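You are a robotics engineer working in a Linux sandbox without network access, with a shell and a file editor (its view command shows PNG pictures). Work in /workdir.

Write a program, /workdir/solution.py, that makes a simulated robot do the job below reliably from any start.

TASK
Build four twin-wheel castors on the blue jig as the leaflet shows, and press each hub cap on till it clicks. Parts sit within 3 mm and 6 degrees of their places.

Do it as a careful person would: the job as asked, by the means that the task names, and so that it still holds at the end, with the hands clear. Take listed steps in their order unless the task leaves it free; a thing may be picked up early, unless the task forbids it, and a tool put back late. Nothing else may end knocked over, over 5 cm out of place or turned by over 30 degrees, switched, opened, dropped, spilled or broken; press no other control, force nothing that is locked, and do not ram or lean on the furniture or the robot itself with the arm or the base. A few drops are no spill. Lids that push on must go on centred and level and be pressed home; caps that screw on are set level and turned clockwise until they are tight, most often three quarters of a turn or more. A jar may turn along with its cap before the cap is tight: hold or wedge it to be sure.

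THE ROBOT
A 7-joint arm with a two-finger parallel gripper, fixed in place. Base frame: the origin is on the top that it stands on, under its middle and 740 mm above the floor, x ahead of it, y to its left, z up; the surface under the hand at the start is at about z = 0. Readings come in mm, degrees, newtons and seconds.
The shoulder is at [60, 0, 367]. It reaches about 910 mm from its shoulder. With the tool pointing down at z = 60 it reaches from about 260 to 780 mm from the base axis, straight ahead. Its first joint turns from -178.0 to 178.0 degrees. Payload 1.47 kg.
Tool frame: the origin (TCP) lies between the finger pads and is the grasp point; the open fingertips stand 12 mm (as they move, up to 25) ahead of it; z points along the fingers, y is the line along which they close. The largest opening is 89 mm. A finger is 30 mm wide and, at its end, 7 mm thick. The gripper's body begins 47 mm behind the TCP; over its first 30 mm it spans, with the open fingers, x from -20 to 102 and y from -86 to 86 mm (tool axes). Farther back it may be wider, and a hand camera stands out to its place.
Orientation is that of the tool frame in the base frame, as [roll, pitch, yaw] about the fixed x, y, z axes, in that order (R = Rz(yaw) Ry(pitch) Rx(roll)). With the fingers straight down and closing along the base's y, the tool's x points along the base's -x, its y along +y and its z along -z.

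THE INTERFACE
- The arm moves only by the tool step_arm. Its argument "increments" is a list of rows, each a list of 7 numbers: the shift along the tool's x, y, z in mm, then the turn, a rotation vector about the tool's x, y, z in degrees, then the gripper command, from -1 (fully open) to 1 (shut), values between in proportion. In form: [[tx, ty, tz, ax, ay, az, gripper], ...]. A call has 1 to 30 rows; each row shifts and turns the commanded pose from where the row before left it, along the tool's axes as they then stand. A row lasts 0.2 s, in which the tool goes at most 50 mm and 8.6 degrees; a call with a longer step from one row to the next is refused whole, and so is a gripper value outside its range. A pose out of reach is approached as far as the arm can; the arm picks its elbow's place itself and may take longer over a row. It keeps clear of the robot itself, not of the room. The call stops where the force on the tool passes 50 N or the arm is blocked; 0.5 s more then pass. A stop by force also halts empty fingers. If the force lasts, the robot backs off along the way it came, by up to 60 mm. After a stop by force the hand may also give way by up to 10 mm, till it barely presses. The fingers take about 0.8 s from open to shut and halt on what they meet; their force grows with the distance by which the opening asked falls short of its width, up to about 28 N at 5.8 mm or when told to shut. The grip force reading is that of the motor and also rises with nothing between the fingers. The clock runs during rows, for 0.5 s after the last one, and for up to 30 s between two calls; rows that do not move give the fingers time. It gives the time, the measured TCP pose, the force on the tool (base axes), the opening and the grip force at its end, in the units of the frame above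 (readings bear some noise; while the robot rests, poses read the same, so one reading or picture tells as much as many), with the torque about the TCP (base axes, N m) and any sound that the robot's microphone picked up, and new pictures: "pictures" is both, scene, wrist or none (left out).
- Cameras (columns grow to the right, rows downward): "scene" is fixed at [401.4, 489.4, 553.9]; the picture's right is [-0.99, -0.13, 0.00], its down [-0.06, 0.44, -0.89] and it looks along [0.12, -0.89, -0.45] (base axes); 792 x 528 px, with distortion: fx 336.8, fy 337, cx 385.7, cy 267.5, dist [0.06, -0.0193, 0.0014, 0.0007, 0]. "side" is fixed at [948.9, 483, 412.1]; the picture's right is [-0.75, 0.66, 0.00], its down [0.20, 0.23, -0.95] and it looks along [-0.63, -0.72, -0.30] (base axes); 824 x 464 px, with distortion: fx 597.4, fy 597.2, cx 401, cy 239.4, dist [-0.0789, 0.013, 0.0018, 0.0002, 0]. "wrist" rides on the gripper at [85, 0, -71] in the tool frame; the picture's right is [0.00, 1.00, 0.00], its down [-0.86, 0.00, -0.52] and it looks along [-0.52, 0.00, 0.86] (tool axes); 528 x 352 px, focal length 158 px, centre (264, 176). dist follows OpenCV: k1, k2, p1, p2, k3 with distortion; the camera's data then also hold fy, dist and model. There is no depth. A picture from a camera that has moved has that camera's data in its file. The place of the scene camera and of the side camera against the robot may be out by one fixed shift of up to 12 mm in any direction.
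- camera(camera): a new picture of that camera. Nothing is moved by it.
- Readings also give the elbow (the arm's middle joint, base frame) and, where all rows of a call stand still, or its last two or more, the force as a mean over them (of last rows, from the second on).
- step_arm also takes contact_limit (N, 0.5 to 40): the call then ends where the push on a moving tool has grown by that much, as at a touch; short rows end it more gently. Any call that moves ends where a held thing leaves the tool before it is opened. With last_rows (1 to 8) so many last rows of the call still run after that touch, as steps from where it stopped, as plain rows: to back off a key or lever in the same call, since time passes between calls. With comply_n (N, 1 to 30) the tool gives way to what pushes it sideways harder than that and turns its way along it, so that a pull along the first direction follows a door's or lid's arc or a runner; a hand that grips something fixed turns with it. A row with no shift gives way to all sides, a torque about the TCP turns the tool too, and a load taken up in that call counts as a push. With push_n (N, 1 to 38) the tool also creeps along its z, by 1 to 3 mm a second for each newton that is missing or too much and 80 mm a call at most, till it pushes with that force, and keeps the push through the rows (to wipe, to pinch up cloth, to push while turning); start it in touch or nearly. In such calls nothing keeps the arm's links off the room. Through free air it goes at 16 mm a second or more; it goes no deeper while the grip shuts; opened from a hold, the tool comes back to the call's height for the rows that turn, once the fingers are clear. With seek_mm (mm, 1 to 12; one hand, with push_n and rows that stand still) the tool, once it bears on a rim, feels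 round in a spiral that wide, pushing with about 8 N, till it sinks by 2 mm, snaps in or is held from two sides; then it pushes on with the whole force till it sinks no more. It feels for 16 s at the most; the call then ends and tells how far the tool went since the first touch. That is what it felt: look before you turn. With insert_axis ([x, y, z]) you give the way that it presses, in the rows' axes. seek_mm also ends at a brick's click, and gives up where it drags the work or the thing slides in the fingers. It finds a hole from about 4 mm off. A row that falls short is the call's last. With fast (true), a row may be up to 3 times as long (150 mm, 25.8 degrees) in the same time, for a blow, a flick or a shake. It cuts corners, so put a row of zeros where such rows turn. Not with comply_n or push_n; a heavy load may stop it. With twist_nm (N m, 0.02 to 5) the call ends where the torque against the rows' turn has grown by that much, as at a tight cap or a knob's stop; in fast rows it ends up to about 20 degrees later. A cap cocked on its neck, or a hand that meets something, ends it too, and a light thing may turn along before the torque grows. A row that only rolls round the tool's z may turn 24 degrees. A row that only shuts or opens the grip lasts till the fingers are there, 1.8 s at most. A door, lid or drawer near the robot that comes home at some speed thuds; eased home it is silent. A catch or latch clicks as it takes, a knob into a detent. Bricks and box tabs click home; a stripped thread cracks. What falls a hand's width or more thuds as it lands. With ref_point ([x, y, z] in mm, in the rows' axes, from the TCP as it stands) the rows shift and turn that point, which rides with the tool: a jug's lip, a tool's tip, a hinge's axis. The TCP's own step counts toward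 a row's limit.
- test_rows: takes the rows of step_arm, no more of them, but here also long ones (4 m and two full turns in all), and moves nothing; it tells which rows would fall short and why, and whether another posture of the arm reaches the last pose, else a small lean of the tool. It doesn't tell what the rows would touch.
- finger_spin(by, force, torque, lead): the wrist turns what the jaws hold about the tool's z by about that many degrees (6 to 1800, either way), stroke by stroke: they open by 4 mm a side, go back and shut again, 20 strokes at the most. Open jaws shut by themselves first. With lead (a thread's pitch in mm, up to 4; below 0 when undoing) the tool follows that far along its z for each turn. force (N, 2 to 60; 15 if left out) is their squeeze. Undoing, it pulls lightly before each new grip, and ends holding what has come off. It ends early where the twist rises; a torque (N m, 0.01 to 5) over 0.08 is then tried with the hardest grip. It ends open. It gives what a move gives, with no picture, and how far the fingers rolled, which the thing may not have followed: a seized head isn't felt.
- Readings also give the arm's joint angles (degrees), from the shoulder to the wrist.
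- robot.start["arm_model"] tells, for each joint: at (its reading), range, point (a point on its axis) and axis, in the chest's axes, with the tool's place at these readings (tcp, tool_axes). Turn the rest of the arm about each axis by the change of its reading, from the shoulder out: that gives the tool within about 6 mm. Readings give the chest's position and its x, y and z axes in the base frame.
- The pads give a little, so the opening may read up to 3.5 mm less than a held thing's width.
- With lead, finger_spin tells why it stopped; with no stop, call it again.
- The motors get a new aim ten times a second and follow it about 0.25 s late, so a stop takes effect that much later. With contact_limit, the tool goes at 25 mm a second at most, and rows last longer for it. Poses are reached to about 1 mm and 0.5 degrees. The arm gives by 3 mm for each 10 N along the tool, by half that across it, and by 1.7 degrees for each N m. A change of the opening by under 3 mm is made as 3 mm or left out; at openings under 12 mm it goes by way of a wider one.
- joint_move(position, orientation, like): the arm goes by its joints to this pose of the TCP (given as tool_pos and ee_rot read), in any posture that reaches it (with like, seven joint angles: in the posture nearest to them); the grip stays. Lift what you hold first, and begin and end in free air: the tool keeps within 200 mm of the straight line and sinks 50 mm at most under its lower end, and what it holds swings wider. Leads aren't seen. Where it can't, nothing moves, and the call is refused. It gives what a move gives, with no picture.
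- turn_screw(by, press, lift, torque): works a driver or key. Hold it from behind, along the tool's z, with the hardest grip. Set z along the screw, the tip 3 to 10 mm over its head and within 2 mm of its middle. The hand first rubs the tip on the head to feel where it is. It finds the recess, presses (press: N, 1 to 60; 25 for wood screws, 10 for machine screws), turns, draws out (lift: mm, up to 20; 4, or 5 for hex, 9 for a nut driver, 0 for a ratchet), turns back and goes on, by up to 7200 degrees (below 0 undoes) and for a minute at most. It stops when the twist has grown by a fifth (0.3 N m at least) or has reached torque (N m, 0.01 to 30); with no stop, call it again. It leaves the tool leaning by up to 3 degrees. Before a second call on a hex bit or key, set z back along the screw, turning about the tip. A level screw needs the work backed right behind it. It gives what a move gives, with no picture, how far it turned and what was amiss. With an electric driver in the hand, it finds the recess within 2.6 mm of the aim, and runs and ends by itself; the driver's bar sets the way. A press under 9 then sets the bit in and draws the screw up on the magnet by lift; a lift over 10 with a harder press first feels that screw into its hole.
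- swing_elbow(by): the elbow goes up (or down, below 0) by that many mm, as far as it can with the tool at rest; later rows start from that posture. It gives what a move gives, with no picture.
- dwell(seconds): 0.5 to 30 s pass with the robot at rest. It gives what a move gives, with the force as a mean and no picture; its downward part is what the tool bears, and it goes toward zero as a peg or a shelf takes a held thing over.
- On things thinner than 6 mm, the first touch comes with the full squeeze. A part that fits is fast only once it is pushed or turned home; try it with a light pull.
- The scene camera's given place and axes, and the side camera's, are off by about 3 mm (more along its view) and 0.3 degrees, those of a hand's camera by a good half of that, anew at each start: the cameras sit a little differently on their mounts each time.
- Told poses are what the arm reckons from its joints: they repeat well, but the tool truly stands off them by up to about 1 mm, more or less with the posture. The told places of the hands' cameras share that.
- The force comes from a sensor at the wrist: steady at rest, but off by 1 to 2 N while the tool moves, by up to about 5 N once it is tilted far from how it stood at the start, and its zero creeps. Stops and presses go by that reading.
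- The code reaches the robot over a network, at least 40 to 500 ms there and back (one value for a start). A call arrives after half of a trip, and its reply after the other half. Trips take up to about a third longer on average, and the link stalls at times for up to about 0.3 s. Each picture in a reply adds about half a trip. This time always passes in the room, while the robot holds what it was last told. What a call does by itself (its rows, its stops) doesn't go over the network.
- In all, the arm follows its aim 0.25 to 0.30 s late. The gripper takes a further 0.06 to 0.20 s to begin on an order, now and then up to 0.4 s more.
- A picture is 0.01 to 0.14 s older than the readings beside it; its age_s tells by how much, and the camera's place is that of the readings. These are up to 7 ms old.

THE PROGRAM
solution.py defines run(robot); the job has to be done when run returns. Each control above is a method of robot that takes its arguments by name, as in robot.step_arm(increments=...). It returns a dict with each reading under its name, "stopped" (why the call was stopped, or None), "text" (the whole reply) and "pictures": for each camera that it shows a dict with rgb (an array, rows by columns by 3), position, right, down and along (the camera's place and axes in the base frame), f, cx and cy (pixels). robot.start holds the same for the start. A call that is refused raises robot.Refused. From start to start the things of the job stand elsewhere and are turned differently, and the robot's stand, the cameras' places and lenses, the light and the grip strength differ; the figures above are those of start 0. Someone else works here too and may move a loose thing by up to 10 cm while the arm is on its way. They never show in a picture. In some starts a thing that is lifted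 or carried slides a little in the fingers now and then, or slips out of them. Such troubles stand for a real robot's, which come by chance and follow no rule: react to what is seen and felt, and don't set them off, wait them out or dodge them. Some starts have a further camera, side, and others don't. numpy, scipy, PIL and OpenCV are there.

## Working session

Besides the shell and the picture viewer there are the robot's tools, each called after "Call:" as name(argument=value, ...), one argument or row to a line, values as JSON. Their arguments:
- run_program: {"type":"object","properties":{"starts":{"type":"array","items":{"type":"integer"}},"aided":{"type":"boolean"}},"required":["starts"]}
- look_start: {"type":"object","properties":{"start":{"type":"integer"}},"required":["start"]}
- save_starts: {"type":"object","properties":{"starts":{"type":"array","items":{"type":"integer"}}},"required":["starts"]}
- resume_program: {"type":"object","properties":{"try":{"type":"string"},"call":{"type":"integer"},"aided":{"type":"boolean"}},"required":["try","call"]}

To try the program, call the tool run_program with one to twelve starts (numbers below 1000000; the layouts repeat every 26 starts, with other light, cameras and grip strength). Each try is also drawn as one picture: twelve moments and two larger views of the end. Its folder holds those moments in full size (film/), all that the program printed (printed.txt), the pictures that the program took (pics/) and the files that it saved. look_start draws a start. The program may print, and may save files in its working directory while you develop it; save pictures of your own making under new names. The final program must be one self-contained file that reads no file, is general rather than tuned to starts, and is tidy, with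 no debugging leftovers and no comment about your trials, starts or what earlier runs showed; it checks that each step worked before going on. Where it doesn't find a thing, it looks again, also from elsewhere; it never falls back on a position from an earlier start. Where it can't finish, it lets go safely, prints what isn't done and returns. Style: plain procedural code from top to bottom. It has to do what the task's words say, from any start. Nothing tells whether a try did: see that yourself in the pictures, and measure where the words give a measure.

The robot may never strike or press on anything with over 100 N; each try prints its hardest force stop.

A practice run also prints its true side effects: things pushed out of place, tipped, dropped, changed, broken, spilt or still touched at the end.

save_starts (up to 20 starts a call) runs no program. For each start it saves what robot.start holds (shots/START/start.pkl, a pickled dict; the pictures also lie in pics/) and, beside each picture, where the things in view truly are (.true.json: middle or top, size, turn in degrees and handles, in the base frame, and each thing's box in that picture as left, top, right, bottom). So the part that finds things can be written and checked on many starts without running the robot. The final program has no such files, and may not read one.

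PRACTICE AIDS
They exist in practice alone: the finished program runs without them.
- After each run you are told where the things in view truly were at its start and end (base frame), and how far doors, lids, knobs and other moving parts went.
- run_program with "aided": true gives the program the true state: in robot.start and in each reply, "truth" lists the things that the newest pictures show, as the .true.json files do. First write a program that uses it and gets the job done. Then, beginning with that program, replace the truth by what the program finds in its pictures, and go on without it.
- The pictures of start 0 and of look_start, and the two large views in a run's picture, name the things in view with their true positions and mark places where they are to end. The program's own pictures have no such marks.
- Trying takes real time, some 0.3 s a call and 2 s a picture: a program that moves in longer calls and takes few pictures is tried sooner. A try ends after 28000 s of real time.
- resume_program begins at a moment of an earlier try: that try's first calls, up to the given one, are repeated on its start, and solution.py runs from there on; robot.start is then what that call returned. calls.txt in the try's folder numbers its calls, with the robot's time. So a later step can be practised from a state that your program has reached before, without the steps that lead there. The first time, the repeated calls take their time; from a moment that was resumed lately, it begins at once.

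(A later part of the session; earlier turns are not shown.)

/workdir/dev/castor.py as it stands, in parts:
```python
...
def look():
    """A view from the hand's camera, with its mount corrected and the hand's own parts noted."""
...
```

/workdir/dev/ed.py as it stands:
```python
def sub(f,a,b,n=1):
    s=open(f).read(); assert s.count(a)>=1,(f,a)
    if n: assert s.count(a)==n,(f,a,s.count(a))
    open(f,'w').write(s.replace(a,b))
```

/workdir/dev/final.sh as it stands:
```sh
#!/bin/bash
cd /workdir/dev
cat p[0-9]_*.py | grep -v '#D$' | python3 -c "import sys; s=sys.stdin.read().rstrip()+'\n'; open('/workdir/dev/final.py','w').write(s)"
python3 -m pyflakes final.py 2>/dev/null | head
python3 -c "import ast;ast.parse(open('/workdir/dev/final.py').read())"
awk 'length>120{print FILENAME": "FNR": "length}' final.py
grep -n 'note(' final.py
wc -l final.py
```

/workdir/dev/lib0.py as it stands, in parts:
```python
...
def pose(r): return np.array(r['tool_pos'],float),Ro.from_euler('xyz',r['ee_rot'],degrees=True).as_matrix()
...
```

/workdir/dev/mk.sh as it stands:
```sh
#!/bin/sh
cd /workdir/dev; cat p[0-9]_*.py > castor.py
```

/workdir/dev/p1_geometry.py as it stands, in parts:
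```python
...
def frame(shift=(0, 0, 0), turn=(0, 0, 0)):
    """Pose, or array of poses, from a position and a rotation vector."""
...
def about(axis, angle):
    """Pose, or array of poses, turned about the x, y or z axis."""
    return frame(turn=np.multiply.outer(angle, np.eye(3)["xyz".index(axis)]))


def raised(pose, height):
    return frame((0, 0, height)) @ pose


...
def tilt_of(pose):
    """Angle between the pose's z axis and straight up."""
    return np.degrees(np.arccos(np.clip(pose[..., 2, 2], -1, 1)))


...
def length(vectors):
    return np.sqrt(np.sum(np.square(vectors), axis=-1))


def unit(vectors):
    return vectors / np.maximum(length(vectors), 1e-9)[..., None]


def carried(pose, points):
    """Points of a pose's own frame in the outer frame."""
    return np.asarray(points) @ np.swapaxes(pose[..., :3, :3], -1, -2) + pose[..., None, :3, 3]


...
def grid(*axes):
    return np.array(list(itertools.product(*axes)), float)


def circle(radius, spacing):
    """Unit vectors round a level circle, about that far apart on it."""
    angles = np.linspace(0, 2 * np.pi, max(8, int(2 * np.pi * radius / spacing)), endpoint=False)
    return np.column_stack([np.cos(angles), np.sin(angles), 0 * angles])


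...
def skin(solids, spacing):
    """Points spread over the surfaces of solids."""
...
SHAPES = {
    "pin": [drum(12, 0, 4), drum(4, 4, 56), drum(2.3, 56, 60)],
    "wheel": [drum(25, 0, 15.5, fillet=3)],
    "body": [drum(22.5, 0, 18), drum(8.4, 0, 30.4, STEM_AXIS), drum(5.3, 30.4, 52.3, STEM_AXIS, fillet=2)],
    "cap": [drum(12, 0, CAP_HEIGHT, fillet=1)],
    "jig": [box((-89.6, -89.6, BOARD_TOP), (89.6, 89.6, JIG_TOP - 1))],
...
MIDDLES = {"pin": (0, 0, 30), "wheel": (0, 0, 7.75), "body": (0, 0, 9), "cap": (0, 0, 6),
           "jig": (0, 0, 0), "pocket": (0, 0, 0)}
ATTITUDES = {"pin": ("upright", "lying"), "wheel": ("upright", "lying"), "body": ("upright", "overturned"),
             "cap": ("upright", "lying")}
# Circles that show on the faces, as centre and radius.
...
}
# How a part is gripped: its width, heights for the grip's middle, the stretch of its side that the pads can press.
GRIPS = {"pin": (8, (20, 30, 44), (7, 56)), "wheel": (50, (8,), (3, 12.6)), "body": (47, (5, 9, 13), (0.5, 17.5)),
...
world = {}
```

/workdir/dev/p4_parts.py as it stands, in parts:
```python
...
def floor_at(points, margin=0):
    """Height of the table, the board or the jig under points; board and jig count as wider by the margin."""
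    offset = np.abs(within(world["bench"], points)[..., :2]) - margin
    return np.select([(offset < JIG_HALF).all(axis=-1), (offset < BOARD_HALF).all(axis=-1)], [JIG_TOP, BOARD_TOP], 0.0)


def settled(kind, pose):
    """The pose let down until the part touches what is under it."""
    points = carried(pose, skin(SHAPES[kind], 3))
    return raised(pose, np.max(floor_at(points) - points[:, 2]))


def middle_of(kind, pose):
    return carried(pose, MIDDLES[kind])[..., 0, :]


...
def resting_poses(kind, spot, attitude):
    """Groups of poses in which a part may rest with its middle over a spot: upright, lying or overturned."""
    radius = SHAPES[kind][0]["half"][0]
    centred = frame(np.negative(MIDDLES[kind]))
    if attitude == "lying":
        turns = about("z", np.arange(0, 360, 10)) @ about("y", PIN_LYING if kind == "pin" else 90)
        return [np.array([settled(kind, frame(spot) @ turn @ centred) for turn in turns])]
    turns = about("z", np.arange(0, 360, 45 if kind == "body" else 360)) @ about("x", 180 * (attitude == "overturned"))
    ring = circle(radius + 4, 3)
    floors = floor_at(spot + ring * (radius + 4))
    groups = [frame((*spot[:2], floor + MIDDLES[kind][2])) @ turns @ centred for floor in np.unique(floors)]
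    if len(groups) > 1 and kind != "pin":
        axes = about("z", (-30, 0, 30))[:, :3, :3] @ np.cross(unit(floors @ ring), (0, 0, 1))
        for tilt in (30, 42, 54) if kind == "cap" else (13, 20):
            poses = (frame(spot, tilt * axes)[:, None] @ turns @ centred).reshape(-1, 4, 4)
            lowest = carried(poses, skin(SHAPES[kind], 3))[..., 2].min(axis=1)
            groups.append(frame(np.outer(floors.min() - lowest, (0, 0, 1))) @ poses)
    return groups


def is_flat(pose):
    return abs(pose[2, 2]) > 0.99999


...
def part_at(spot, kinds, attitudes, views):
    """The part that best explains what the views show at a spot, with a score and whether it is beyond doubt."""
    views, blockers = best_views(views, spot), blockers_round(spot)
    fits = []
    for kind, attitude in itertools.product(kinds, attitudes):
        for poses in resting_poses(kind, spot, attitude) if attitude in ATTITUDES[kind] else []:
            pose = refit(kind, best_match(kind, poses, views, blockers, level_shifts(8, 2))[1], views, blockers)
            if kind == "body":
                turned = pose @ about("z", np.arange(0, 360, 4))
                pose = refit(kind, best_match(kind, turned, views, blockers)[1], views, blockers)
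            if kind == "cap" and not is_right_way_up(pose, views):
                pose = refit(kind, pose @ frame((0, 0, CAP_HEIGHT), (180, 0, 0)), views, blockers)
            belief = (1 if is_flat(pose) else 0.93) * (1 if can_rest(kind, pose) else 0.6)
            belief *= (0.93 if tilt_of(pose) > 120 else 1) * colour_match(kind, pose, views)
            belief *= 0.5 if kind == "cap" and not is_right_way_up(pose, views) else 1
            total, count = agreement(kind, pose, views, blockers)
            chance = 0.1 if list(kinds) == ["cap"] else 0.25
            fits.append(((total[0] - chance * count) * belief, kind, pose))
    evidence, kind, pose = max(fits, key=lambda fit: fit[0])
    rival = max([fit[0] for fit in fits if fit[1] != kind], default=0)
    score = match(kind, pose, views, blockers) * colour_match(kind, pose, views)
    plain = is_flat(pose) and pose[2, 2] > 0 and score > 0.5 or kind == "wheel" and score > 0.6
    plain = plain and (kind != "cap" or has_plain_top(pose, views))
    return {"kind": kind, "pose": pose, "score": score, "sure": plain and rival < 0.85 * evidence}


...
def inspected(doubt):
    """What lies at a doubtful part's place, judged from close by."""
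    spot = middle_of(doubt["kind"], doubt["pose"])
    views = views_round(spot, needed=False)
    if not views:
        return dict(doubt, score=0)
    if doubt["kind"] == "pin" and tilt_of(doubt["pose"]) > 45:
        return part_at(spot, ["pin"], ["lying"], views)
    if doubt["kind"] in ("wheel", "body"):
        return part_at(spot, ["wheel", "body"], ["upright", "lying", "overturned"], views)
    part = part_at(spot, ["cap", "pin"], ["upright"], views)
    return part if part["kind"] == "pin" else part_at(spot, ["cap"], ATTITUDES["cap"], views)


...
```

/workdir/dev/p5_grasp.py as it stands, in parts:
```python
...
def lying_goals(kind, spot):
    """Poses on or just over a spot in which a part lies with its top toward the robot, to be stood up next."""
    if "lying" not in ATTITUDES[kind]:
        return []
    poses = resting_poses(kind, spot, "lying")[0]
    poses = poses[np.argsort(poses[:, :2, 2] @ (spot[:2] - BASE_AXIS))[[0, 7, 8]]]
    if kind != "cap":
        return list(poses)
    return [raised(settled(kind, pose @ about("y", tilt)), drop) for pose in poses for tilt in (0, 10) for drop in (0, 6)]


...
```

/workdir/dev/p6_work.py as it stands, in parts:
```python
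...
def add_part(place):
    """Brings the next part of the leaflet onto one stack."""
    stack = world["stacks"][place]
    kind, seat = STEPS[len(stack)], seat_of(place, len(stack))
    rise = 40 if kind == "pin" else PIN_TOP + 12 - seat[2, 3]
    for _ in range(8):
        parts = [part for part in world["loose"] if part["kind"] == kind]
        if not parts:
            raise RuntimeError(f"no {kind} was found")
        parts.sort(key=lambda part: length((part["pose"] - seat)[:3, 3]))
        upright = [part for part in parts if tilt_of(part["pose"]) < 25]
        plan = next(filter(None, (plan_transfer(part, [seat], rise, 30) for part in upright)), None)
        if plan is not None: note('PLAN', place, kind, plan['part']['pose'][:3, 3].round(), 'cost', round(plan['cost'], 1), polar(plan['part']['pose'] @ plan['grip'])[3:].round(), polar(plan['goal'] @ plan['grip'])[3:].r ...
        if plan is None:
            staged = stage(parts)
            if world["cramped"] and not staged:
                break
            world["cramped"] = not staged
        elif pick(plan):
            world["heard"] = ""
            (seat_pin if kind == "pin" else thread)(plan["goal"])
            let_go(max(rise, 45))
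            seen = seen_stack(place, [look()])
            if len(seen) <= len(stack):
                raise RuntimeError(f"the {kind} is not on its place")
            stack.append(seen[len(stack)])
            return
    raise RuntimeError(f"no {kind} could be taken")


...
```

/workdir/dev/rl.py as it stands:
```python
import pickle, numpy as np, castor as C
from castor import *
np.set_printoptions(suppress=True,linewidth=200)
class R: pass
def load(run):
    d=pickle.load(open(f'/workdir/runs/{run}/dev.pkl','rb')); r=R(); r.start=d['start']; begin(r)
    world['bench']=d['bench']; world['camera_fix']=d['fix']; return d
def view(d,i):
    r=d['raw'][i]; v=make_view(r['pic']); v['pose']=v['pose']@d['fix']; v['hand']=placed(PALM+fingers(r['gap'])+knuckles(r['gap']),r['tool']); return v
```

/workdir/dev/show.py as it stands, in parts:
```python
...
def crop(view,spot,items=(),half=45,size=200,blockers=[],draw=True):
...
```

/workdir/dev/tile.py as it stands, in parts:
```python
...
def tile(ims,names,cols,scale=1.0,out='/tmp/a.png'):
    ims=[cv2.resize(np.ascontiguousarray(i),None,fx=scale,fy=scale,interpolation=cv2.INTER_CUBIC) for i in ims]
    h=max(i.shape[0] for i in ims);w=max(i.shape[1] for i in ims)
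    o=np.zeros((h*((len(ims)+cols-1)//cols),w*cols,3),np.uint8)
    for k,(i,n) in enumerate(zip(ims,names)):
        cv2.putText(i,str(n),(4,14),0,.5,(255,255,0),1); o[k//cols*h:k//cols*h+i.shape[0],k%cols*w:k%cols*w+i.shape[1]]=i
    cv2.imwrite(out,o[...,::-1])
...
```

```bash
cd /workdir/dev && mkdir -p bak/c7 && cp p*.py bak/c7/ && cat ed.py show.py tile.py && python - <<'E'
from ed import sub
sub('p4_parts.py','''    turns = about("z", np.arange(0, 360, 45 if kind == "body" else 360)) @ about("x", 180 * (attitude == "overturned"))
    ring = circle(radius + 4, 3)
    floors = floor_at(spot + ring * (radius + 4))
    groups = [frame((*spot[:2], floor + MIDDLES[kind][2])) @ turns @ centred for floor in np.unique(floors)]
    if len(groups) > 1 and kind != "pin":
        axes = about("z", (-30, 0, 30))[:, :3, :3] @ np.cross(unit(floors @ ring), (0, 0, 1))
        for tilt in (30, 42, 54) if kind == "cap" else (13, 20):
            poses = (frame(spot, tilt * axes)[:, None] @ turns @ centred).reshape(-1, 4, 4)
            lowest = carried(poses, skin(SHAPES[kind], 3))[..., 2].min(axis=1)
            groups.append(frame(np.outer(floors.min() - lowest, (0, 0, 1))) @ poses)
    return groups
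''','''    turns = about("z", np.arange(0, 360, 45 if kind == "body" else 360)) @ about("x", 180 * (attitude == "overturned"))
    ring = circle(radius + 4, 3)
    floors = floor_at(spot + ring * (radius + 4))
    groups = [frame((*spot[:2], floor + MIDDLES[kind][2])) @ turns @ centred for floor in np.unique(floors)]
    axes = about("z", (-30, 0, 30))[:, :3, :3] @ np.cross(unit(floors @ ring), (0, 0, 1))
    tilts = () if len(groups) == 1 or kind == "pin" else (30, 42, 54) if kind == "cap" else (13, 20)
    if attitude == "leaning":
        groups, axes, tilts = [], circle(1, 1), (20, 32)
    for tilt in tilts:
        poses = (frame(spot, tilt * axes)[:, None] @ turns @ centred).reshape(-1, 4, 4)
        lowest = carried(poses, skin(SHAPES[kind], 3))[..., 2].min(axis=1)
        groups.append(frame(np.outer(floors.min() - lowest, (0, 0, 1))) @ poses)
    return groups
''')
sub('p4_parts.py','over a spot: upright, lying or overturned."""','over a spot: upright, lying, leaning or overturned."""')
sub('p1_geometry.py','''ATTITUDES = {"pin": ("upright", "lying"), "wheel": ("upright", "lying"), "body": ("upright", "overturned"),
             "cap": ("upright", "lying")}''','''ATTITUDES = {"pin": ("upright", "lying"), "wheel": ("upright", "lying", "leaning"),
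             "body": ("upright", "overturned", "leaning"), "cap": ("upright", "lying")}''')
sub('p4_parts.py','["upright", "lying", "overturned"], views)','["upright", "lying", "leaning", "overturned"], views)')
E
./mk.sh
cat > t_perch.py <<'E'
from rl import *
import sys,show,tile,time
ims=[]
for run,ends in (('033_start58',(137,168,291,339,379,385,448)),('033_start59',(242,287))):
    d=load(run)
    for e in d['log']:
        if e[1]=='insp' and e[0][1]-1 in ends:
            (a,b),_,dd,p=e; views=[view(d,i) for i in range(a,b)]
            st=[s for s in d['stocks'] if s[0]>=b][0][1]
            spot=middle_of(dd['kind'],dd['pose'])
            world['loose']=[q for q in st if q['sure'] and length(middle_of(q['kind'],q['pose'])-spot)>20]
            t=time.time(); q=part_at(spot,['wheel','body'],['upright','lying','leaning','overturned'],views)
            T=[x for r in d['raw'][a:b] for x in (r.get('truth') or [])]
            m=middle_of(q['kind'],q['pose']); c=carried(q['pose'],(15.1,-0.7,9))[0] if q['kind']=='body' else m
            x=min(T,key=lambda x:length(np.array(x['centre'])-c))
            print(run,b-1,p['kind'],round(p['score'],2),'->',q['kind'],round(q['score'],2),tilt_of(q['pose']).round(),x['name'],(x['centre']-c).round(1),round(time.time()-t))
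            for v in views[:2]: ims.append(show.crop(v,spot,[(q['kind'],q['pose'])],half=70,size=300))
tile.tile(ims,range(len(ims)),6)
E
OMP_NUM_THREADS=1 python t_perch.py
```

```text
def sub(f,a,b,n=1):
    s=open(f).read(); assert s.count(a)>=1,(f,a)
    if n: assert s.count(a)==n,(f,a,s.count(a))
    open(f,'w').write(s.replace(a,b))
from castor import *
import tile
def crop(view,spot,items=(),half=45,size=200,blockers=[],draw=True):
    c=project(view,np.asarray(spot,float)[None])[0]; d=within(view['pose'],np.asarray(spot,float)[None])[0,2]
    r=half*view['focal'][0]/d; k=size/(2*r)
    M=np.array([[k,0,size/2-k*c[0]],[0,k,size/2-k*c[1]]])
    im=cv2.warpAffine(view['image'],M,(size,size),flags=cv2.INTER_CUBIC).clip(0,255).astype(np.uint8)
    if draw:
        for kind,pose in items:
            _,px,_=expected_edges(kind,pose,view,blockers)
            for q in (px-c)*k+size/2: cv2.circle(im,(int(round(q[0])),int(round(q[1]))),0 if size<260 else 1,(0,255,0),-1)
    return im
import sys,pickle,numpy as np,cv2
def tile(ims,names,cols,scale=1.0,out='/tmp/a.png'):
    ims=[cv2.resize(np.ascontiguousarray(i),None,fx=scale,fy=scale,interpolation=cv2.INTER_CUBIC) for i in ims]
    h=max(i.shape[0] for i in ims);w=max(i.shape[1] for i in ims)
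    o=np.zeros((h*((len(ims)+cols-1)//cols),w*cols,3),np.uint8)
    for k,(i,n) in enumerate(zip(ims,names)):
        cv2.putText(i,str(n),(4,14),0,.5,(255,255,0),1); o[k//cols*h:k//cols*h+i.shape[0],k%cols*w:k%cols*w+i.shape[1]]=i
    cv2.imwrite(out,o[...,::-1])
if __name__=='__main__':
    s=pickle.load(open(sys.argv[1],'rb')); ns=sys.argv[4:] or list(s)
    tile([s[n]['rgb'] for n in ns],ns,int(sys.argv[2]),float(sys.argv[3]))
033_start58 137 wheel 0.44 -> wheel 0.44 0.0 orange wheel [-0.1 -1.7 11.3] 11
033_start58 168 body 0.52 -> body 0.52 0.0 orange wheel [-15.5   2.3  10. ] 11
033_start58 291 body 0.4 -> body 0.65 26.0 castor body [ 1.5 -1.1  1.3] 5
033_start58 339 wheel 0.72 -> wheel 0.72 0.0 orange wheel [ 0.6 -0.5  0.3] 5
033_start58 379 wheel 0.51 -> wheel 0.84 23.0 orange wheel [ 0.2 -0.1  0.9] 5
033_start58 385 wheel 0.74 -> wheel 0.74 0.0 orange wheel [ 0.6 -0.6  0.3] 5
033_start58 448 wheel 0.55 -> wheel 0.84 21.0 orange wheel [ 1.  -0.3  0.7] 5
033_start59 242 body 0.4 -> body 0.65 26.0 castor body [-0.4  1.3  0.6] 5
033_start59 287 wheel 0.73 -> wheel 0.73 0.0 orange wheel [-1.   0.3  0.3] 5
```

View /tmp/a.png

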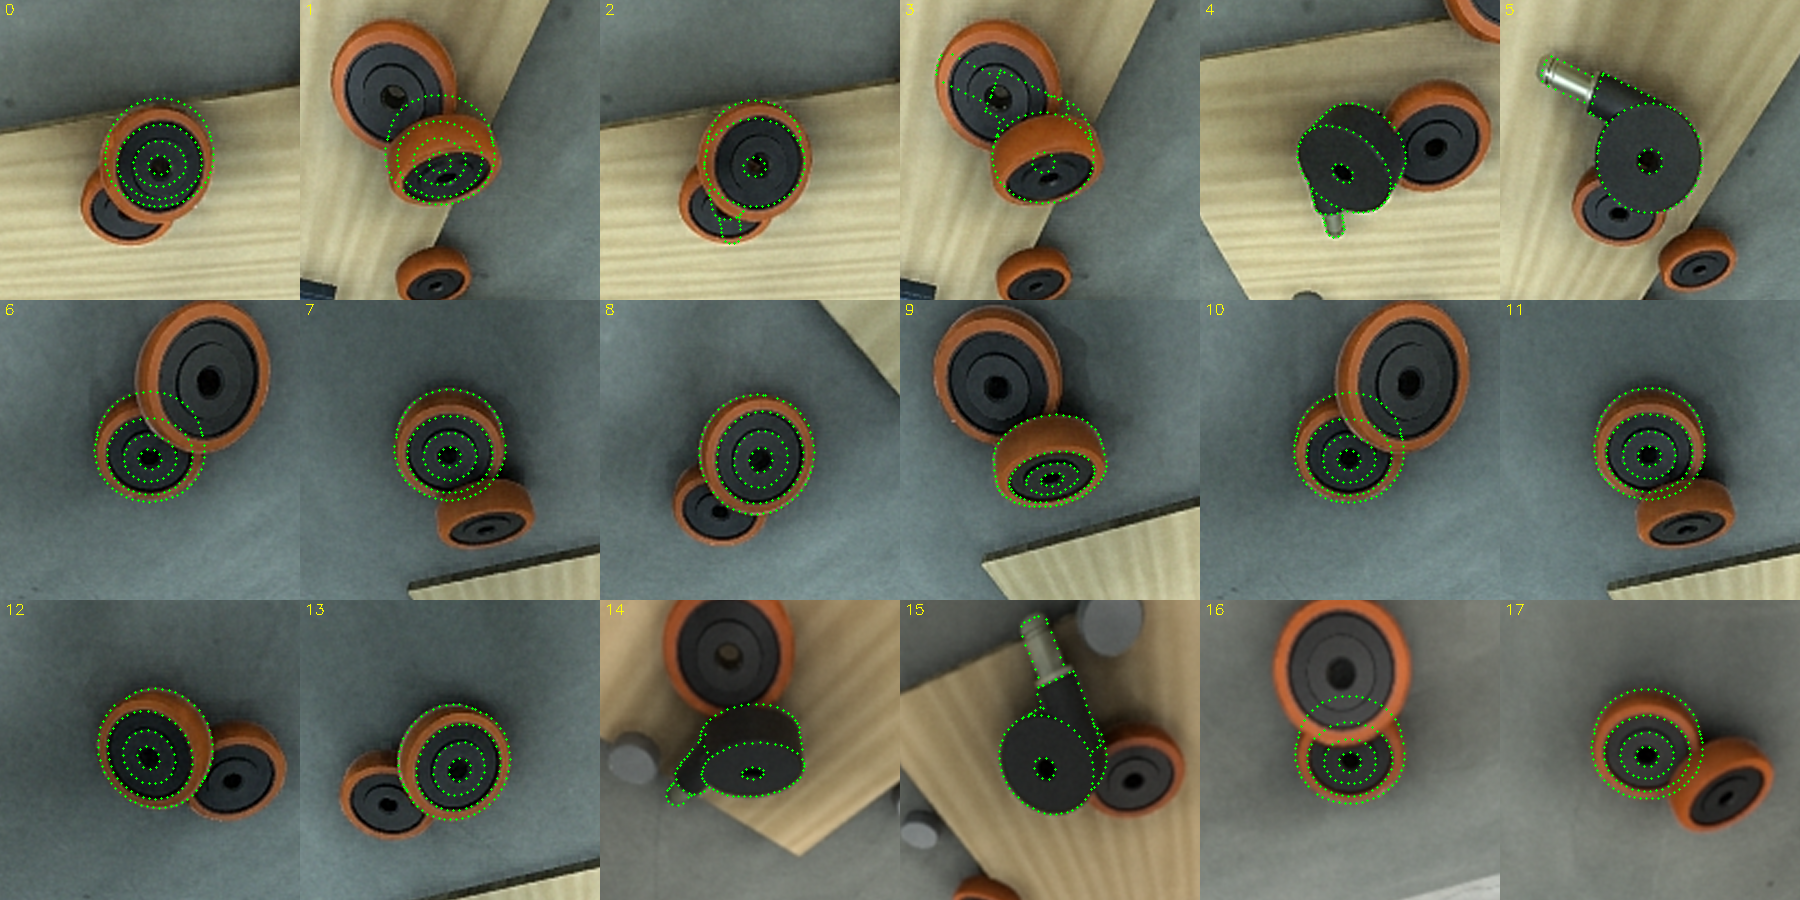

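```bash
cd /workdir/dev && cp bak/c7/p4_parts.py p4_parts.py && python - <<'E'
from ed import sub
sub('p4_parts.py','''    ring = circle(radius + 4, 3)
''','''    if attitude == "leaning":
        return [np.array([settled(kind, frame(spot, tilt * axis) @ turn @ centred)
                          for axis in circle(1, 1) for turn in turns]) for tilt in (20, 32)]
    ring = circle(radius + 4, 3)
''')
sub('p4_parts.py','over a spot: upright, lying or overturned."""','over a spot: upright, lying, leaning or overturned."""')
sub('p4_parts.py','["upright", "lying", "overturned"], views)','["upright", "lying", "leaning", "overturned"], views)')
E
./mk.sh; OMP_NUM_THREADS=1 python t_perch.py
cat > t_sc2.py <<'E'
from rl import *
import glob,collections
for f in sorted(glob.glob('/workdir/runs/03[123]*/dev.pkl')):
    run=f.split('/')[-2]; d=pickle.load(open(f,'rb'))
    for k,(n,loose) in enumerate(d['stocks']):
        print(run,k,' '.join(f"{p['kind'][0]}{p['score']:.2f}{'' if p['sure'] else '?'}t{tilt_of(p['pose']):.0f}" for p in loose if p['kind']=='wheel' and p['score']<0.7 or p['kind']=='body' and p['score']<0.63))
E
OMP_NUM_THREADS=1 python t_sc2.py | awk 'NF>2'
```

```text
033_start58 137 wheel 0.44 -> wheel 0.79 28.0 orange wheel [ 1.4 -0.6  0.8] 11
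033_start58 168 body 0.52 -> wheel 0.79 28.0 orange wheel [ 1.4 -0.7  0.9] 11
033_start58 291 body 0.4 -> body 0.65 26.0 castor body [ 1.5 -1.1  1.3] 5
033_start58 339 wheel 0.72 -> wheel 0.72 0.0 orange wheel [ 0.6 -0.5  0.3] 5
033_start58 379 wheel 0.51 -> wheel 0.84 23.0 orange wheel [ 0.2 -0.1  0.9] 5
033_start58 385 wheel 0.74 -> wheel 0.74 0.0 orange wheel [ 0.6 -0.6  0.3] 5
033_start58 448 wheel 0.55 -> wheel 0.84 21.0 orange wheel [ 1.  -0.3  0.7] 5
033_start59 242 body 0.4 -> body 0.65 26.0 castor body [-0.4  1.3  0.6] 5
033_start59 287 wheel 0.73 -> wheel 0.73 0.0 orange wheel [-1.   0.3  0.3] 5
032_start68 0 b0.60t0
032_start68 3 b0.61?t151
032_start68 5 b0.61?t151
032_start68 7 b0.63?t151
033_start52 1 w0.63t0
033_start52 2 w0.60t0
033_start52 3 w0.50t0
033_start52 4 w0.61t0
033_start52 5 w0.60t0
033_start58 2 w0.52t0 w0.50t0
033_start58 3 w0.56t0 b0.55t0 w0.54t0 w0.44?t0
033_start58 4 b0.60t0 w0.57t0 w0.53t0
033_start58 5 w0.62t0 w0.55t0
033_start58 6 w0.69t0 b0.53t0
033_start58 7 w0.59t0
033_start58 8 w0.51t0
033_start58 9 w0.63t0 w0.53t0
033_start58 10 w0.55?t0
033_start59 3 b0.63t0
033_start59 4 b0.58t0 w0.58t0
033_start59 7 w0.67t0 b0.40?t0
033_start59 8 w0.63t0
033_start59 9 w0.31?t90
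```

```bash
cd /workdir/dev && python - <<'E'
from ed import sub
sub('p4_parts.py','''    plain = is_flat(pose) and pose[2, 2] > 0 and score > 0.5 or kind == "wheel" and score > 0.6
''','''    plain = score > CLEAR_MATCH[kind] and (kind == "wheel" or is_flat(pose) and pose[2, 2] > 0)
''')
sub('p1_geometry.py','''# How a part is gripped''','''# How well a part's edges must match the pictures for it to be taken without a closer look.
CLEAR_MATCH = {"pin": 0.5, "wheel": 0.68, "body": 0.58, "cap": 0.5}
# How a part is gripped''')
sub('p6_work.py','''        parts.sort(key=lambda part: length((part["pose"] - seat)[:3, 3]))
        upright = [part for part in parts if tilt_of(part["pose"]) < 25]
''','''        parts.sort(key=lambda part: (is_flat(part["pose"]), length((part["pose"] - seat)[:3, 3])))
        upright = [part for part in parts if tilt_of(part["pose"]) < (25 if kind == "cap" else 35)]
''')
sub('p5_grasp.py','''    return [raised(settled(kind, pose @ about("y", tilt)), drop) for pose in poses for tilt in (0, 10) for drop in (0, 6)]
''','''    return [raised(settled(kind, pose @ about("y", tilt)), drop) for pose in poses for tilt, drop in grid((0, 10), (0, 6))]
''')
E
./final.sh; cat t_dry.py; ls -la /tmp/dry.txt
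```

```text
final.py: 1181: 123
1601 final.py
import castor as C
from castor import *
import pickle,sys,time
from multiprocessing import Pool
cv2.setNumThreads(1)
np.set_printoptions(suppress=True,linewidth=200)
class R: pass
def scene(s):
    d=pickle.load(open(f'/workdir/dev/scenes/{s}.pkl','rb')); r=R(); r.start=d['start']; begin(r); world['bench']=d['bench']; world['loose']=d['loose']
    world['aim']=from_polar(np.array([0,400,300,0,0,0.]))
def go(end,op):
    c=route(world['aim'],end,op); world['aim']=end; return c is not None
def do(plan,rise):
    part=plan['part']; w=GRIPS[part['kind']][0]; o=''
    if not go(way_out(part['pose']@plan['grip'])[-1],w+14): o+=' NOROUTE-pick'
    world['loose']=[p for p in world['loose'] if p is not part]; world['held']={'kind':part['kind'],'pose':np.linalg.inv(plan['grip'])}
    if not go(raised(plan['goal']@plan['grip'],rise),w): o+=' NOROUTE-place'
    world['held']=None; world['aim']=raised(plan['goal']@plan['grip'],max(rise,45))
    return o
def P(t): return polar(t)[3:].round().astype(int).tolist()
def one(s):
    scene(s); out=[]; t0=time.time(); worst=0
    for level,kind in enumerate(STEPS):
        for place in range(4):
            seat=seat_of(place,level); rise=40 if kind=='pin' else PIN_TOP+12-seat[2,3]
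            for n in range(5):
                parts=sorted((p for p in world['loose'] if p['kind']==kind),key=lambda p:length((p['pose']-seat)[:3,3]))
                plan=next((pl for p in parts if tilt_of(p['pose'])<25 and (pl:=plan_transfer(p,[seat],rise,30))),None)
                if plan:
                    o=do(plan,rise); world['stacks'][place].append({'kind':kind,'pose':plan['goal']})
                    if o or plan['cost']>60: out.append(f"  {kind} {place} cost {plan['cost']:.0f} {P(plan['part']['pose']@plan['grip'])} {P(plan['goal']@plan['grip'])}"+o)
                    break
                plan=next((pl for p in parts if (pl:=plan_staging(p))),None)
                if plan is None:
                    out.append(f"  {kind} {place} NONE {[(within(world['bench'],p['pose'][:3,3]).round().tolist(),round(tilt_of(p['pose']))) for p in parts]}"); world['loose'].remove(parts[0]) if 0 else 0
                    world['loose']=[p for p in world['loose'] if p is not parts[0]]; world['stacks'][place].append({'kind':kind,'pose':seat}); break
                o=do(plan,40); p=plan['part']; g=plan['goal']
                out.append(f"  stage {kind} {within(world['bench'],p['pose'][:3,3]).round()} t{tilt_of(p['pose']):.0f} {P(p['pose']@plan['grip'])} -> {within(world['bench'],g[:3,3]).round()} t{tilt_of(g):.0f} {P(g@plan['grip'])} cost {plan['cost']:.0f}"+o)
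                if 1<tilt_of(g)<45: g=settled(kind,frame(g[:3,3]))
                world['loose'].append({'kind':kind,'pose':g})
            else: out.append('  LOOP'); return f'{s}\n'+'\n'.join(out)
    return f'{s} {time.time()-t0:.0f}s\n'+'\n'.join(out)
if __name__=='__main__':
    with Pool(2) as p:
        for o in p.imap(one,list(map(int,sys.argv[1:])) or range(26)): print(o.rstrip(),flush=True)
-rw-r--r-- 1 agent agent 3633 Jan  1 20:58 /tmp/dry.txt
```

```bash
cd /workdir/dev && python - <<'E'
from ed import sub
sub('p5_grasp.py','''    if kind != "cap":
        return list(poses)
    return [raised(settled(kind, pose @ about("y", tilt)), drop) for pose in poses for tilt, drop in grid((0, 10), (0, 6))]
''','''    variants = grid((0, 10), (0, 6)) if kind == "cap" else [(0, 0)]
    return [raised(settled(kind, pose @ about("y", tilt)), drop) for pose in poses for tilt, drop in variants]
''')
sub('t_dry.py',"key=lambda p:length((p['pose']-seat)[:3,3]))","key=lambda p:(is_flat(p['pose']),length((p['pose']-seat)[:3,3])))")
sub('t_dry.py',"tilt_of(p['pose'])<25","tilt_of(p['pose'])<(25 if kind=='cap' else 35)")
E
./mk.sh; ./final.sh; OMP_NUM_THREADS=1 python t_dry.py > /tmp/dry2.txt; cat /tmp/dry2.txt; grep -c 'NONE\|NOROUTE\|LOOP' /tmp/dry2.txt
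```

```text
1600 final.py
0 14s
1 21s
  stage cap [138. 373.   7.] t37 [4, -7, -25] -> [-260.   42.    6.] t30 [-3, -2, -30] cost 48
2 29s
  stage pin [-160.  354.   13.] t99 [-83, -49, -6] -> [-280.  -20.    3.] t15 [0, 0, 35] cost 68
  stage cap [140. 361.   8.] t44 [-51, -14, -25] -> [-280.   82.    6.] t30 [0, 0, -40] cost 62
3 17s
  stage cap [-116.  373.    6.] t35 [13, -1, 5] -> [-200.  382.    6.] t30 [2, 0, 0] cost 23
4 18s
  stage pin [ 41. 377.  13.] t99 [22, 0, -1] -> [  29. -485.   13.] t99 [-134, -1, 1] cost 18
  stage pin [  29. -485.   13.] t99 [-134, 14, -13] -> [-240.  280.    3.] t15 [101, 63, 17] cost 74
5 15s
  stage pin [-28. 385.  13.] t99 [17, -5, 18] -> [-160.  440.    3.] t15 [6, 6, -65] cost 68
6 20s
  stage wheel [-145. -128.    7.] t16 [28, -6, 39] -> [-200. -317.   12.] t30 [-3, 1, 20] cost 60
  stage cap [123. 370.   8.] t44 [44, -10, 10] -> [ 41. 321.  15.] t30 [-3, 0, 0] cost 29
7 15s
8 13s
9 16s
10 27s
  stage cap [-147.  232.   12.] t95 [-77, -14, -3] -> [-79. 199.  15.] t30 [61, -44, 24] cost 53
  stage cap [ 15. 371.   6.] t31 [17, 6, -19] -> [-220.  222.    6.] t30 [2, 1, -20] cost 48
  stage cap [ 141. -322.    7.] t45 [-2, 0, 15] -> [-220.   22.    6.] t30 [3, 0, 0] cost 40
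  stage cap [ -11. -369.    9.] t52 [-77, 21, 5] -> [  42. -320.   15.] t30 [-2, 0, 0] cost 30
11 15s
12 20s
  stage pin [-167.  279.   13.] t99 [94, -19, -1] -> [-280.  420.    3.] t15 [-6, -7, -65] cost 70
  stage cap [ 33. 372.   6.] t40 [27, 0, 0] -> [-200.  282.    6.] t30 [2, 0, -10] cost 33
13 14s
14 13s
  cap 3 cost 60 [1, 0, -30] [-6, -3, -30]
15 21s
  stage pin [ 83. 391.  13.] t99 [25, 0, -1] -> [  29. -485.   13.] t99 [-134, -1, 1] cost 18
  stage pin [  29. -485.   13.] t99 [-134, 14, -13] -> [-280.  260.    3.] t15 [84, 65, -7] cost 73
  stage cap [-15. 370.   7.] t44 [21, -5, 13] -> [-200.  282.    6.] t30 [3, 0, 0] cost 29
16 18s
  stage cap [ 141. -325.    7.] t44 [1, 0, 14] -> [  42. -320.   15.] t30 [2, 0, 0] cost 37
17 18s
  stage cap [ 134. -372.    7.] t38 [-37, -1, -1] -> [-200. -422.    6.] t30 [-2, 0, -10] cost 25
18 31s
  stage pin [105. 388.  13.] t99 [72, -18, 6] -> [-240. -220.    3.] t15 [2, 2, -65] cost 69
  stage pin [ 54. 397.  13.] t99 [70, -18, 6] -> [-240. -220.    3.] t15 [2, 2, -65] cost 69
  stage wheel [-145.  168.    7.] t17 [40, -16, 32] -> [-200. -117.   12.] t30 [-3, 1, 20] cost 49
  stage cap [  6. 372.   7.] t39 [76, 1, 0] -> [ 42. 320.  15.] t30 [2, 0, -10] cost 27
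19 16s
  stage pin [-137.  395.   13.] t99 [8, -3, 19] -> [-260.  380.    3.] t15 [-4, -5, -65] cost 68
20 18s
  stage pin [  30. -388.   13.] t99 [-78, 19, 4] -> [-280.  120.    3.] t15 [-92, -65, 2] cost 71
21 23s
  stage pin [  21. -384.   13.] t99 [-43, 13, 14] -> [-240.  280.    3.] t15 [89, 65, -1] cost 70
  stage pin [ 99. 388.  13.] t99 [27, 0, -1] -> [-137.  459.   13.] t99 [135, 1, 1] cost 18
  stage pin [-137.  459.   13.] t99 [-45, -35, -35] -> [-240.  280.    3.] t15 [-3, 2, 35] cost 67
22 16s
  stage cap [ 19. 377.   5.] t30 [19, 0, 0] -> [-200.  282.    6.] t30 [2, 0, 0] cost 18
23 22s
  stage pin [  26. -386.   13.] t99 [-77, 19, 4] -> [-280.  180.    3.] t15 [8, 14, -64] cost 70
  stage pin [ 17. 383.  13.] t99 [23, 8, -19] -> [-93. 207.  22.] t99 [-138, -14, 16] cost 38
  stage pin [-93. 207.  22.] t99 [42, 26, -29] -> [-280.   40.    3.] t15 [-6, 5, 45] cost 73
24 15s
  stage pin [-69. 384.  13.] t99 [13, -4, 18] -> [-280.  380.    3.] t15 [-6, -7, -65] cost 68
25 17s
  stage pin [ 48. 386.  13.] t99 [24, 0, -1] -> [-283.  219.   13.] t99 [-135, -1, 1] cost 18
  stage pin [-283.  219.   13.] t99 [-135, 13, -13] -> [-180.  440.    3.] t15 [4, 4, -65] cost 72
0
```

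```bash
cd /workdir && rm -f runs/032*/dev.pkl runs/031*/dev.pkl; df -h /workdir | tail -1; cp dev/stress2.py solution.py
```

```text
/dev/vda        252G  4.0G   78G   5% /
```

Call:
run_program(
  starts=[53,56],
  aided=true,
)

```text
start 53: the program ran to its end; ended at 5394 s after 2840 calls; force stops 0; side effects: castor body3 is still touched; picture: runs/034_start53/film.png
truly, at the start (base frame, mm): axle pin middle [607.0, 354.0, 39.0], turned -151.0 degrees; orange wheel middle [479.0, 274.0, 17.0], turned -57.0 degrees; orange wheel middle [559.0, 184.0, 17.0], turned -135.0 degrees; castor body middle [627.0, 115.0, 18.0], turned -135.0 degrees; axle pin middle [163.0, -99.0, 39.0], turned -135.0 degrees; orange wheel middle [238.0, 124.0, 8.0], turned 67.0 degrees; orange wheel middle [339.0, -35.0, 17.0], turned -135.0 degrees; castor body middle [420.0, -126.0, 18.0], turned -62.0 degrees; axle pin middle [614.0, 410.0, 39.0], turned 44.0 degrees; orange wheel middle [560.0, 298.0, 17.0], turned -135.0 degrees; orange wheel middle [711.0, 144.0, 17.0], turned -59.0 degrees; castor body middle [738.0, 239.0, 18.0], turned 45.0 degrees; axle pin middle [255.0, -154.0, 39.0], turned -122.0 degrees; orange wheel middle [225.0, -37.0, 17.0], turned -135.0 degrees; orange wheel middle [281.0, -93.0, 17.0], turned -135.0 degrees; castor body middle [345.0, -167.0, 18.0], turned -135.0 degrees
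truly, at the end (base frame, mm): axle pin middle [460.0, -1.0, 51.0], turned 137.0 degrees; orange wheel middle [524.0, 63.0, 34.0], turned -72.0 degrees; orange wheel middle [461.0, 129.0, 33.0], turned 150.0 degrees; castor body middle [450.0, 141.0, 50.0], turned 45.0 degrees; axle pin middle [524.0, 63.0, 51.0], turned 98.0 degrees; orange wheel middle [238.0, 124.0, 8.0], turned 67.0 degrees; orange wheel middle [394.0, 63.0, 33.0], turned -120.0 degrees; castor body middle [384.0, 75.0, 50.0], turned 45.0 degrees; axle pin middle [460.0, 129.0, 51.0], turned -95.0 degrees; orange wheel middle [560.0, 298.0, 17.0], turned -135.0 degrees; orange wheel middle [345.0, 349.0, 8.0], turned 29.0 degrees; castor body middle [554.0, 427.0, 68.0], turned -78.0 degrees; axle pin middle [394.0, 63.0, 51.0], turned -62.0 degrees; orange wheel middle [225.0, -37.0, 17.0], turned -135.0 degrees; orange wheel middle [460.0, 0.0, 33.0], turned -131.0 degrees; castor body middle [470.0, -12.0, 50.0], turned -135.0 degrees
Setback: test drop pin.
Setback: the arm stopped early (stopped in row 4: the held thing left the tool; the commanded pose is now the measured one).
Setback: no clear way.
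Setback: the arm stopped early (the held thing left the tool; the commanded pose is now the measured one).
Setback: the arm stopped early (stopped in row 6: the held thing left the tool; the commanded pose is now the measured one).
Setback: test drop wheel.
Setback: the fingers did not close on the wheel.
Setback: test drop wheel.
Setback: the wheel did not go onto the pin.
Setback: test drop body.
Setback: test drop body.
           ~~~~~~~~~~~~~~~~^^^^^^^^^^^^^^^^^^^^^^^^^^^^^^^^^^^^^^^^^^^^^^^^^^^^^^^^^^
                                like=postures(pose[None])[0][0].tolist()))
                                ^^^^^^^^^^^^^^^^^^^^^^^^^^^^^^^^^^^^^^^^^
  File "/workdir/dev/devrun.py", line 23, in joint_move
    tick()
    ~~~~^^
  File "/workdir/dev/devrun.py", line 11, in tick
    if count[0]>4200 or time.time()-T0>5000: raise Cap()
                                             ^^^^^^^^^^^
devrun.go.<locals>.Cap

stacks [3, 3, 3, 2] cpu 979 views 497 calls 2344

start 56: the program ran to its end; ended at 5068 s after 2745 calls; force stops 0; side effects: none; picture: runs/034_start56/film.png
truly, at the start (base frame, mm): axle pin middle [167.0, 538.0, 39.0], turned -163.0 degrees; orange wheel middle [185.0, 325.0, 17.0], turned -90.0 degrees; orange wheel middle [293.0, 481.0, 17.0], turned -177.0 degrees; castor body middle [362.0, 324.0, 18.0], turned -90.0 degrees; axle pin middle [185.0, -155.0, 39.0], turned -90.0 degrees; orange wheel middle [196.0, 36.0, 17.0], turned -103.0 degrees; orange wheel middle [265.0, 15.0, 17.0], turned -90.0 degrees; castor body middle [375.0, 17.0, 18.0], turned 100.0 degrees; axle pin middle [322.0, 582.0, 8.0], turned -164.0 degrees; orange wheel middle [176.0, 418.0, 17.0], turned -135.0 degrees; orange wheel middle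 [276.0, 342.0, 17.0], turned 33.0 degrees; castor body middle [362.0, 412.0, 18.0], turned -90.0 degrees; axle pin middle [269.0, -161.0, 39.0], turned 60.0 degrees; orange wheel middle [185.0, -67.0, 17.0], turned -90.0 degrees; orange wheel middle [265.0, -67.0, 17.0], turned -90.0 degrees; castor body middle [362.0, -74.0, 18.0], turned -90.0 degrees
truly, at the end (base frame, mm): axle pin middle [234.0, 216.0, 51.0], turned -179.0 degrees; orange wheel middle [59.0, 448.0, 8.0], turned -169.0 degrees; orange wheel middle [292.0, 481.0, 17.0], turned -177.0 degrees; castor body middle [219.0, 216.0, 50.0], turned 91.0 degrees; axle pin middle [234.0, 125.0, 51.0], turned -14.0 degrees; orange wheel middle [234.0, 125.0, 33.0], turned -103.0 degrees; orange wheel middle [325.0, 125.0, 33.0], turned -60.0 degrees; castor body middle [218.0, 126.0, 50.0], turned 89.0 degrees; axle pin middle [326.0, 216.0, 51.0], turned 170.0 degrees; orange wheel middle [325.0, 216.0, 34.0], turned -120.0 degrees; orange wheel middle [235.0, 215.0, 33.0], turned 49.0 degrees; castor body middle [316.0, 429.0, 33.0], turned -117.0 degrees; axle pin middle [325.0, 125.0, 51.0], turned 134.0 degrees; orange wheel middle [185.0, -67.0, 17.0], turned -90.0 degrees; orange wheel middle [265.0, -67.0, 17.0], turned -90.0 degrees; castor body middle [341.0, 124.0, 50.0], turned -91.0 degrees
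Setback: test drop pin.
Setback: the pin met nothing where it should.
Setback: test drop wheel.
Setback: the wheel is no longer where it was.
Setback: no clear way.
Setback: test drop wheel.
Setback: test drop body.
Setback: test drop body.
Setback: no body was found.
Setback: no body was found.
Setback: no body was found.
Setback: no body was found.
Not done: castor 1 lacks wheel, cap.
Not done: castor 2 lacks wheel, cap.
Not done: castor 3 lacks wheel, cap.
Not done: castor 4 lacks body, wheel, cap.
Not done: the last check of the stems' directions.
stacks [3, 3, 3, 2] cpu 984 views 501 calls 2244
```

```bash
cd /workdir/runs; ls -la 034_start53 034_start56; grep -n 'DROPPED\|TROUBLE\|insp\|STOCK\|STAGE' 034_start53/log.txt | cut -c1-170
```

```text
034_start53:
total 282184
drwxr-xr-x  4 agent agent      4096 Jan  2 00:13 .
drwxr-xr-x 88 agent agent      4096 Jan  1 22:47 ..
-rw-r--r--  1 agent agent     65343 Jan  1  1970 calls.txt
-rw-r--r--  1 agent agent   5363756 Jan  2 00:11 crops.png
-rw-r--r--  1 agent agent 281651640 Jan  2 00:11 dev.pkl
drwxr-xr-x  2 agent agent      4096 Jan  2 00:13 film
-rw-r--r--  1 agent agent   1448030 Jan  1  1970 film.png
-rw-r--r--  1 agent agent     22530 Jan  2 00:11 log.txt
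drwxr-xr-x  2 agent agent     36864 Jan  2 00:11 pics
-rw-r--r--  1 agent agent      1149 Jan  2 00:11 printed.txt
-rw-r--r--  1 agent agent    325213 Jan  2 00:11 replies.txt
-rw-r--r--  1 agent agent      1478 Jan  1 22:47 solution.py

034_start56:
total 284464
drwxr-xr-x  4 agent agent      4096 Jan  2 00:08 .
drwxr-xr-x 88 agent agent      4096 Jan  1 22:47 ..
-rw-r--r--  1 agent agent     63120 Jan  1  1970 calls.txt
-rw-r--r--  1 agent agent   5473352 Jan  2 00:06 crops.png
-rw-r--r--  1 agent agent 283876312 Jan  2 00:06 dev.pkl
drwxr-xr-x  2 agent agent      4096 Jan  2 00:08 film
-rw-r--r--  1 agent agent   1466896 Jan  1  1970 film.png
-rw-r--r--  1 agent agent     18241 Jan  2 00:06 log.txt
drwxr-xr-x  2 agent agent     36864 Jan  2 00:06 pics
-rw-r--r--  1 agent agent       607 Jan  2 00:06 printed.txt
-rw-r--r--  1 agent agent    309109 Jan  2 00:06 replies.txt
-rw-r--r--  1 agent agent      1478 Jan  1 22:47 solution.py
1: 165.2 v17 insp cap 0.44 -> cap 0.54 tilt 34.0 [141. 376.  10.]
2: 165.2 v17 STOCK lacking [0, 0, 0, 0] fix [0.4 1.8 1.5]
17: 265.5 v22 DROPPED pin [  74. -265.   67.] on body [  66. -243.    9.]
18: 268.9 v22 TROUBLE RuntimeError('test drop pin') 
23: 518.7 v49 insp cap 0.46 -> cap 0.55 tilt 35.0 [140. 376.  10.]
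24: 553.1 v52 insp pin 0.45 -> pin 0.44 tilt 99.0 [  88. -333.   17.]
25: 553.1 v52 STOCK lacking [0, 0, 0, 0] fix [0.4 1.8 1.5]
30: 595.3 v54 TROUBLE RuntimeError('the arm stopped early (stopped in row 4: the held thing left the tool; the commanded pose is now the measured one)') 
35: 844.5 v81 insp cap 0.48 -> cap 0.54 tilt 36.0 [140. 376.  11.]
36: 880.1 v84 insp pin 0.45 -> pin 0.47 tilt 99.0 [  86. -333.   17.]
37: 907.0 v87 insp pin 0.34 -> pin 0.44 tilt 99.0 [-76.  28.  33.]
38: 907.0 v87 STOCK lacking [0, 0, 0, 0] fix [0.4 1.8 1.5]
44: 948.7 v89 TROUBLE RuntimeError('no clear way') 
50:1223.1 v116 insp pin 0.48 -> pin 0.46 tilt 99.0 [  87. -333.   17.]
51:1254.7 v119 insp cap 0.47 -> cap 0.51 tilt 34.0 [140. 376.  10.]
52:1284.3 v122 insp pin 0.32 -> pin 0.47 tilt 99.0 [-75.  28.  33.]
53:1284.3 v122 STOCK lacking [0, 0, 0, 0] fix [0.4 1.8 1.5]
57:1307.8 v123 TROUBLE RuntimeError('the arm stopped early (the held thing left the tool; the commanded pose is now the measured one)') 
62:1545.9 v150 insp pin 0.48 -> pin 0.49 tilt 99.0 [-323.   71.    8.]
63:1574.8 v153 insp pin 0.45 -> pin 0.38 tilt 99.0 [  89. -333.   17.]
64:1605.7 v156 insp cap 0.45 -> cap 0.55 tilt 34.0 [140. 375.  11.]
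65:1634.0 v159 insp pin 0.33 -> pin 0.42 tilt 99.0 [-76.  28.  33.]
66:1661.4 v162 insp pin 0.25 -> cap 0.11 tilt 87.0 [-145.  204.   20.]
67:1691.6 v165 insp pin 0.25 -> pin 0.12 tilt 99.0 [ 121. -177.   17.]
68:1718.4 v168 insp pin 0.22 -> pin 0.15 tilt 99.0 [-89. -54.  33.]
69:1845.4 v183 insp pin 0.45 -> pin 0.45 tilt 99.0 [  87. -333.   17.]
70:1845.4 v183 STOCK lacking [0, 0, 0, 0] fix [0.4 1.8 1.5]
71:1845.4 v183 STAGE pin [454. 132.  38.] 99 cost 71.2 [150. -25. -42.] [430. 403.   3.] 15 [ -2.  -2. -35.]
76:1922.5 v187 insp pin 0 -> pin 0.59 tilt 0.0 [-260.  224.   30.]
87:1976.6 v191 STAGE pin [ 304. -210.   21.] 99 cost 74.3 [98. 39.  5.] [387. 303.   3.] 15 [ 2. -2. 45.]
91:2053.4 v195 insp pin 0 -> pin 0.61 tilt 0.0 [-221.  120.   30.]
104:2120.0 v199 STAGE pin [310. 345.  12.] 99 cost 72.9 [-50. -30. -25.] [331. 247.   3.] 15 [ 3. -2. 45.]
107:2145.5 v200 TROUBLE RuntimeError('the arm stopped early (stopped in row 6: the held thing left the tool; the commanded pose is now the measured one)') 
112:2397.1 v227 insp pin 0.48 -> pin 0.49 tilt 99.0 [-338.   49.    8.]
113:2430.3 v230 insp cap 0.45 -> cap 0.51 tilt 34.0 [140. 376.  10.]
114:2430.3 v230 STOCK lacking [0, 0, 0, 0] fix [0.4 1.8 1.5]
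115:2430.3 v230 STAGE pin [283. 340.  12.] 99 cost 75.7 [127. -31. -23.] [416. 417.   3.] 15 [ -5.  -4. -45.]
121:2506.9 v234 insp pin 0 -> pin 0.63 tilt 0.0 [-281.  219.   30.]
141:2629.6 v242 DROPPED wheel [-80. 231.  55.] on wheel [-95. 237.   9.]
142:2633.3 v242 TROUBLE RuntimeError('test drop wheel') 
147:2888.5 v269 insp cap 0.49 -> cap 0.52 tilt 34.0 [140. 376.  10.]
148:2918.9 v272 insp wheel 0.46 -> wheel 0.58 tilt 28.0 [-81. 230.  29.]
149:2952.6 v275 insp wheel 0.44 -> wheel 0.24 tilt 91.0 [-92. -57.  49.]
150:2995.6 v278 insp wheel 0.35 -> wheel 0.26 tilt 89.0 [ 143. -161.   34.]
151:3133.1 v293 insp wheel 0.31 -> wheel 0.14 tilt 0.0 [-56. -69.  17.]
152:3175.8 v296 insp wheel 0.31 -> wheel 0.24 tilt 89.0 [ 121. -164.   35.]
153:3175.8 v296 STOCK lacking [0, 1, 0, 0] fix [0.4 1.8 1.5]
163:3254.3 v300 TROUBLE RuntimeError('the fingers did not close on the wheel') 
168:3510.7 v327 insp cap 0.47 -> cap 0.54 tilt 34.0 [140. 376.  11.]
169:3510.7 v327 STOCK lacking [0, 0, 0, 0] fix [0.4 1.8 1.5]
179:3585.9 v331 DROPPED wheel [ 83. 148.  61.] on body [ 66. 154.   9.]
180:3589.5 v331 TROUBLE RuntimeError('test drop wheel') 
185:3841.0 v358 insp wheel 0.49 -> body 0.25 tilt 180.0 [ 66. -53.  18.]
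186:3882.1 v361 insp cap 0.47 -> cap 0.52 tilt 35.0 [140. 376.  10.]
187:3910.3 v364 insp wheel 0.43 -> wheel 0.21 tilt 89.0 [-94. -33.  51.]
188:3949.4 v367 insp wheel 0.4 -> wheel 0.6 tilt 27.0 [ 81. 147.  30.]
189:3983.4 v370 insp body 0.25 -> body 0.2 tilt 12.0 [ 112. -351.   13.]
190:4100.1 v384 insp body 0.28 -> body 0.08 tilt 31.0 [-430. -222.   31.]
191:4100.1 v384 STOCK lacking [0, 0, 1, 0] fix [0.4 1.8 1.5]
207:4223.8 v391 TROUBLE RuntimeError('the wheel did not go onto the pin') 
213:4499.4 v418 insp cap 0.46 -> cap 0.53 tilt 34.0 [140. 376.  11.]
214:4499.4 v418 STOCK lacking [0, 0, 0, 0] fix [0.4 1.8 1.5]
230:4619.1 v425 DROPPED body [-87. 225.  56.] on wheel [-94. 237.   9.]
231:4622.8 v425 TROUBLE RuntimeError('test drop body') 
236:4876.7 v452 insp wheel 0.67 -> wheel 0.7 tilt 0.0 [-95. 237.  17.]
237:4908.9 v455 insp body 0.44 -> body 0.65 tilt 23.0 [-80. 199.  25.]
238:4942.8 v458 insp cap 0.41 -> cap 0.53 tilt 34.0 [140. 376.  10.]
239:4942.8 v458 STOCK lacking [0, 0, 0, 0] fix [0.4 1.8 1.5]
255:5072.0 v465 DROPPED body [-104.  262.   67.] on wheel [-95. 237.   9.]
256:5075.7 v465 TROUBLE RuntimeError('test drop body') 
261:5327.8 v492 insp body 0.72 -> body 0.68 tilt 180.0 [-84. 324.  18.]
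262:5361.4 v495 insp cap 0.42 -> cap 0.53 tilt 34.0 [140. 376.  10.]
263:5361.4 v495 STOCK lacking [0, 0, 0, 0] fix [0.4 1.8 1.5]
264:5361.4 v495 STAGE body [628. 352.  27.] 180 cost 78.3 [-88.  40.   1.] [501. 446.  52.] 74 [ -0.  -0. -66.]
```

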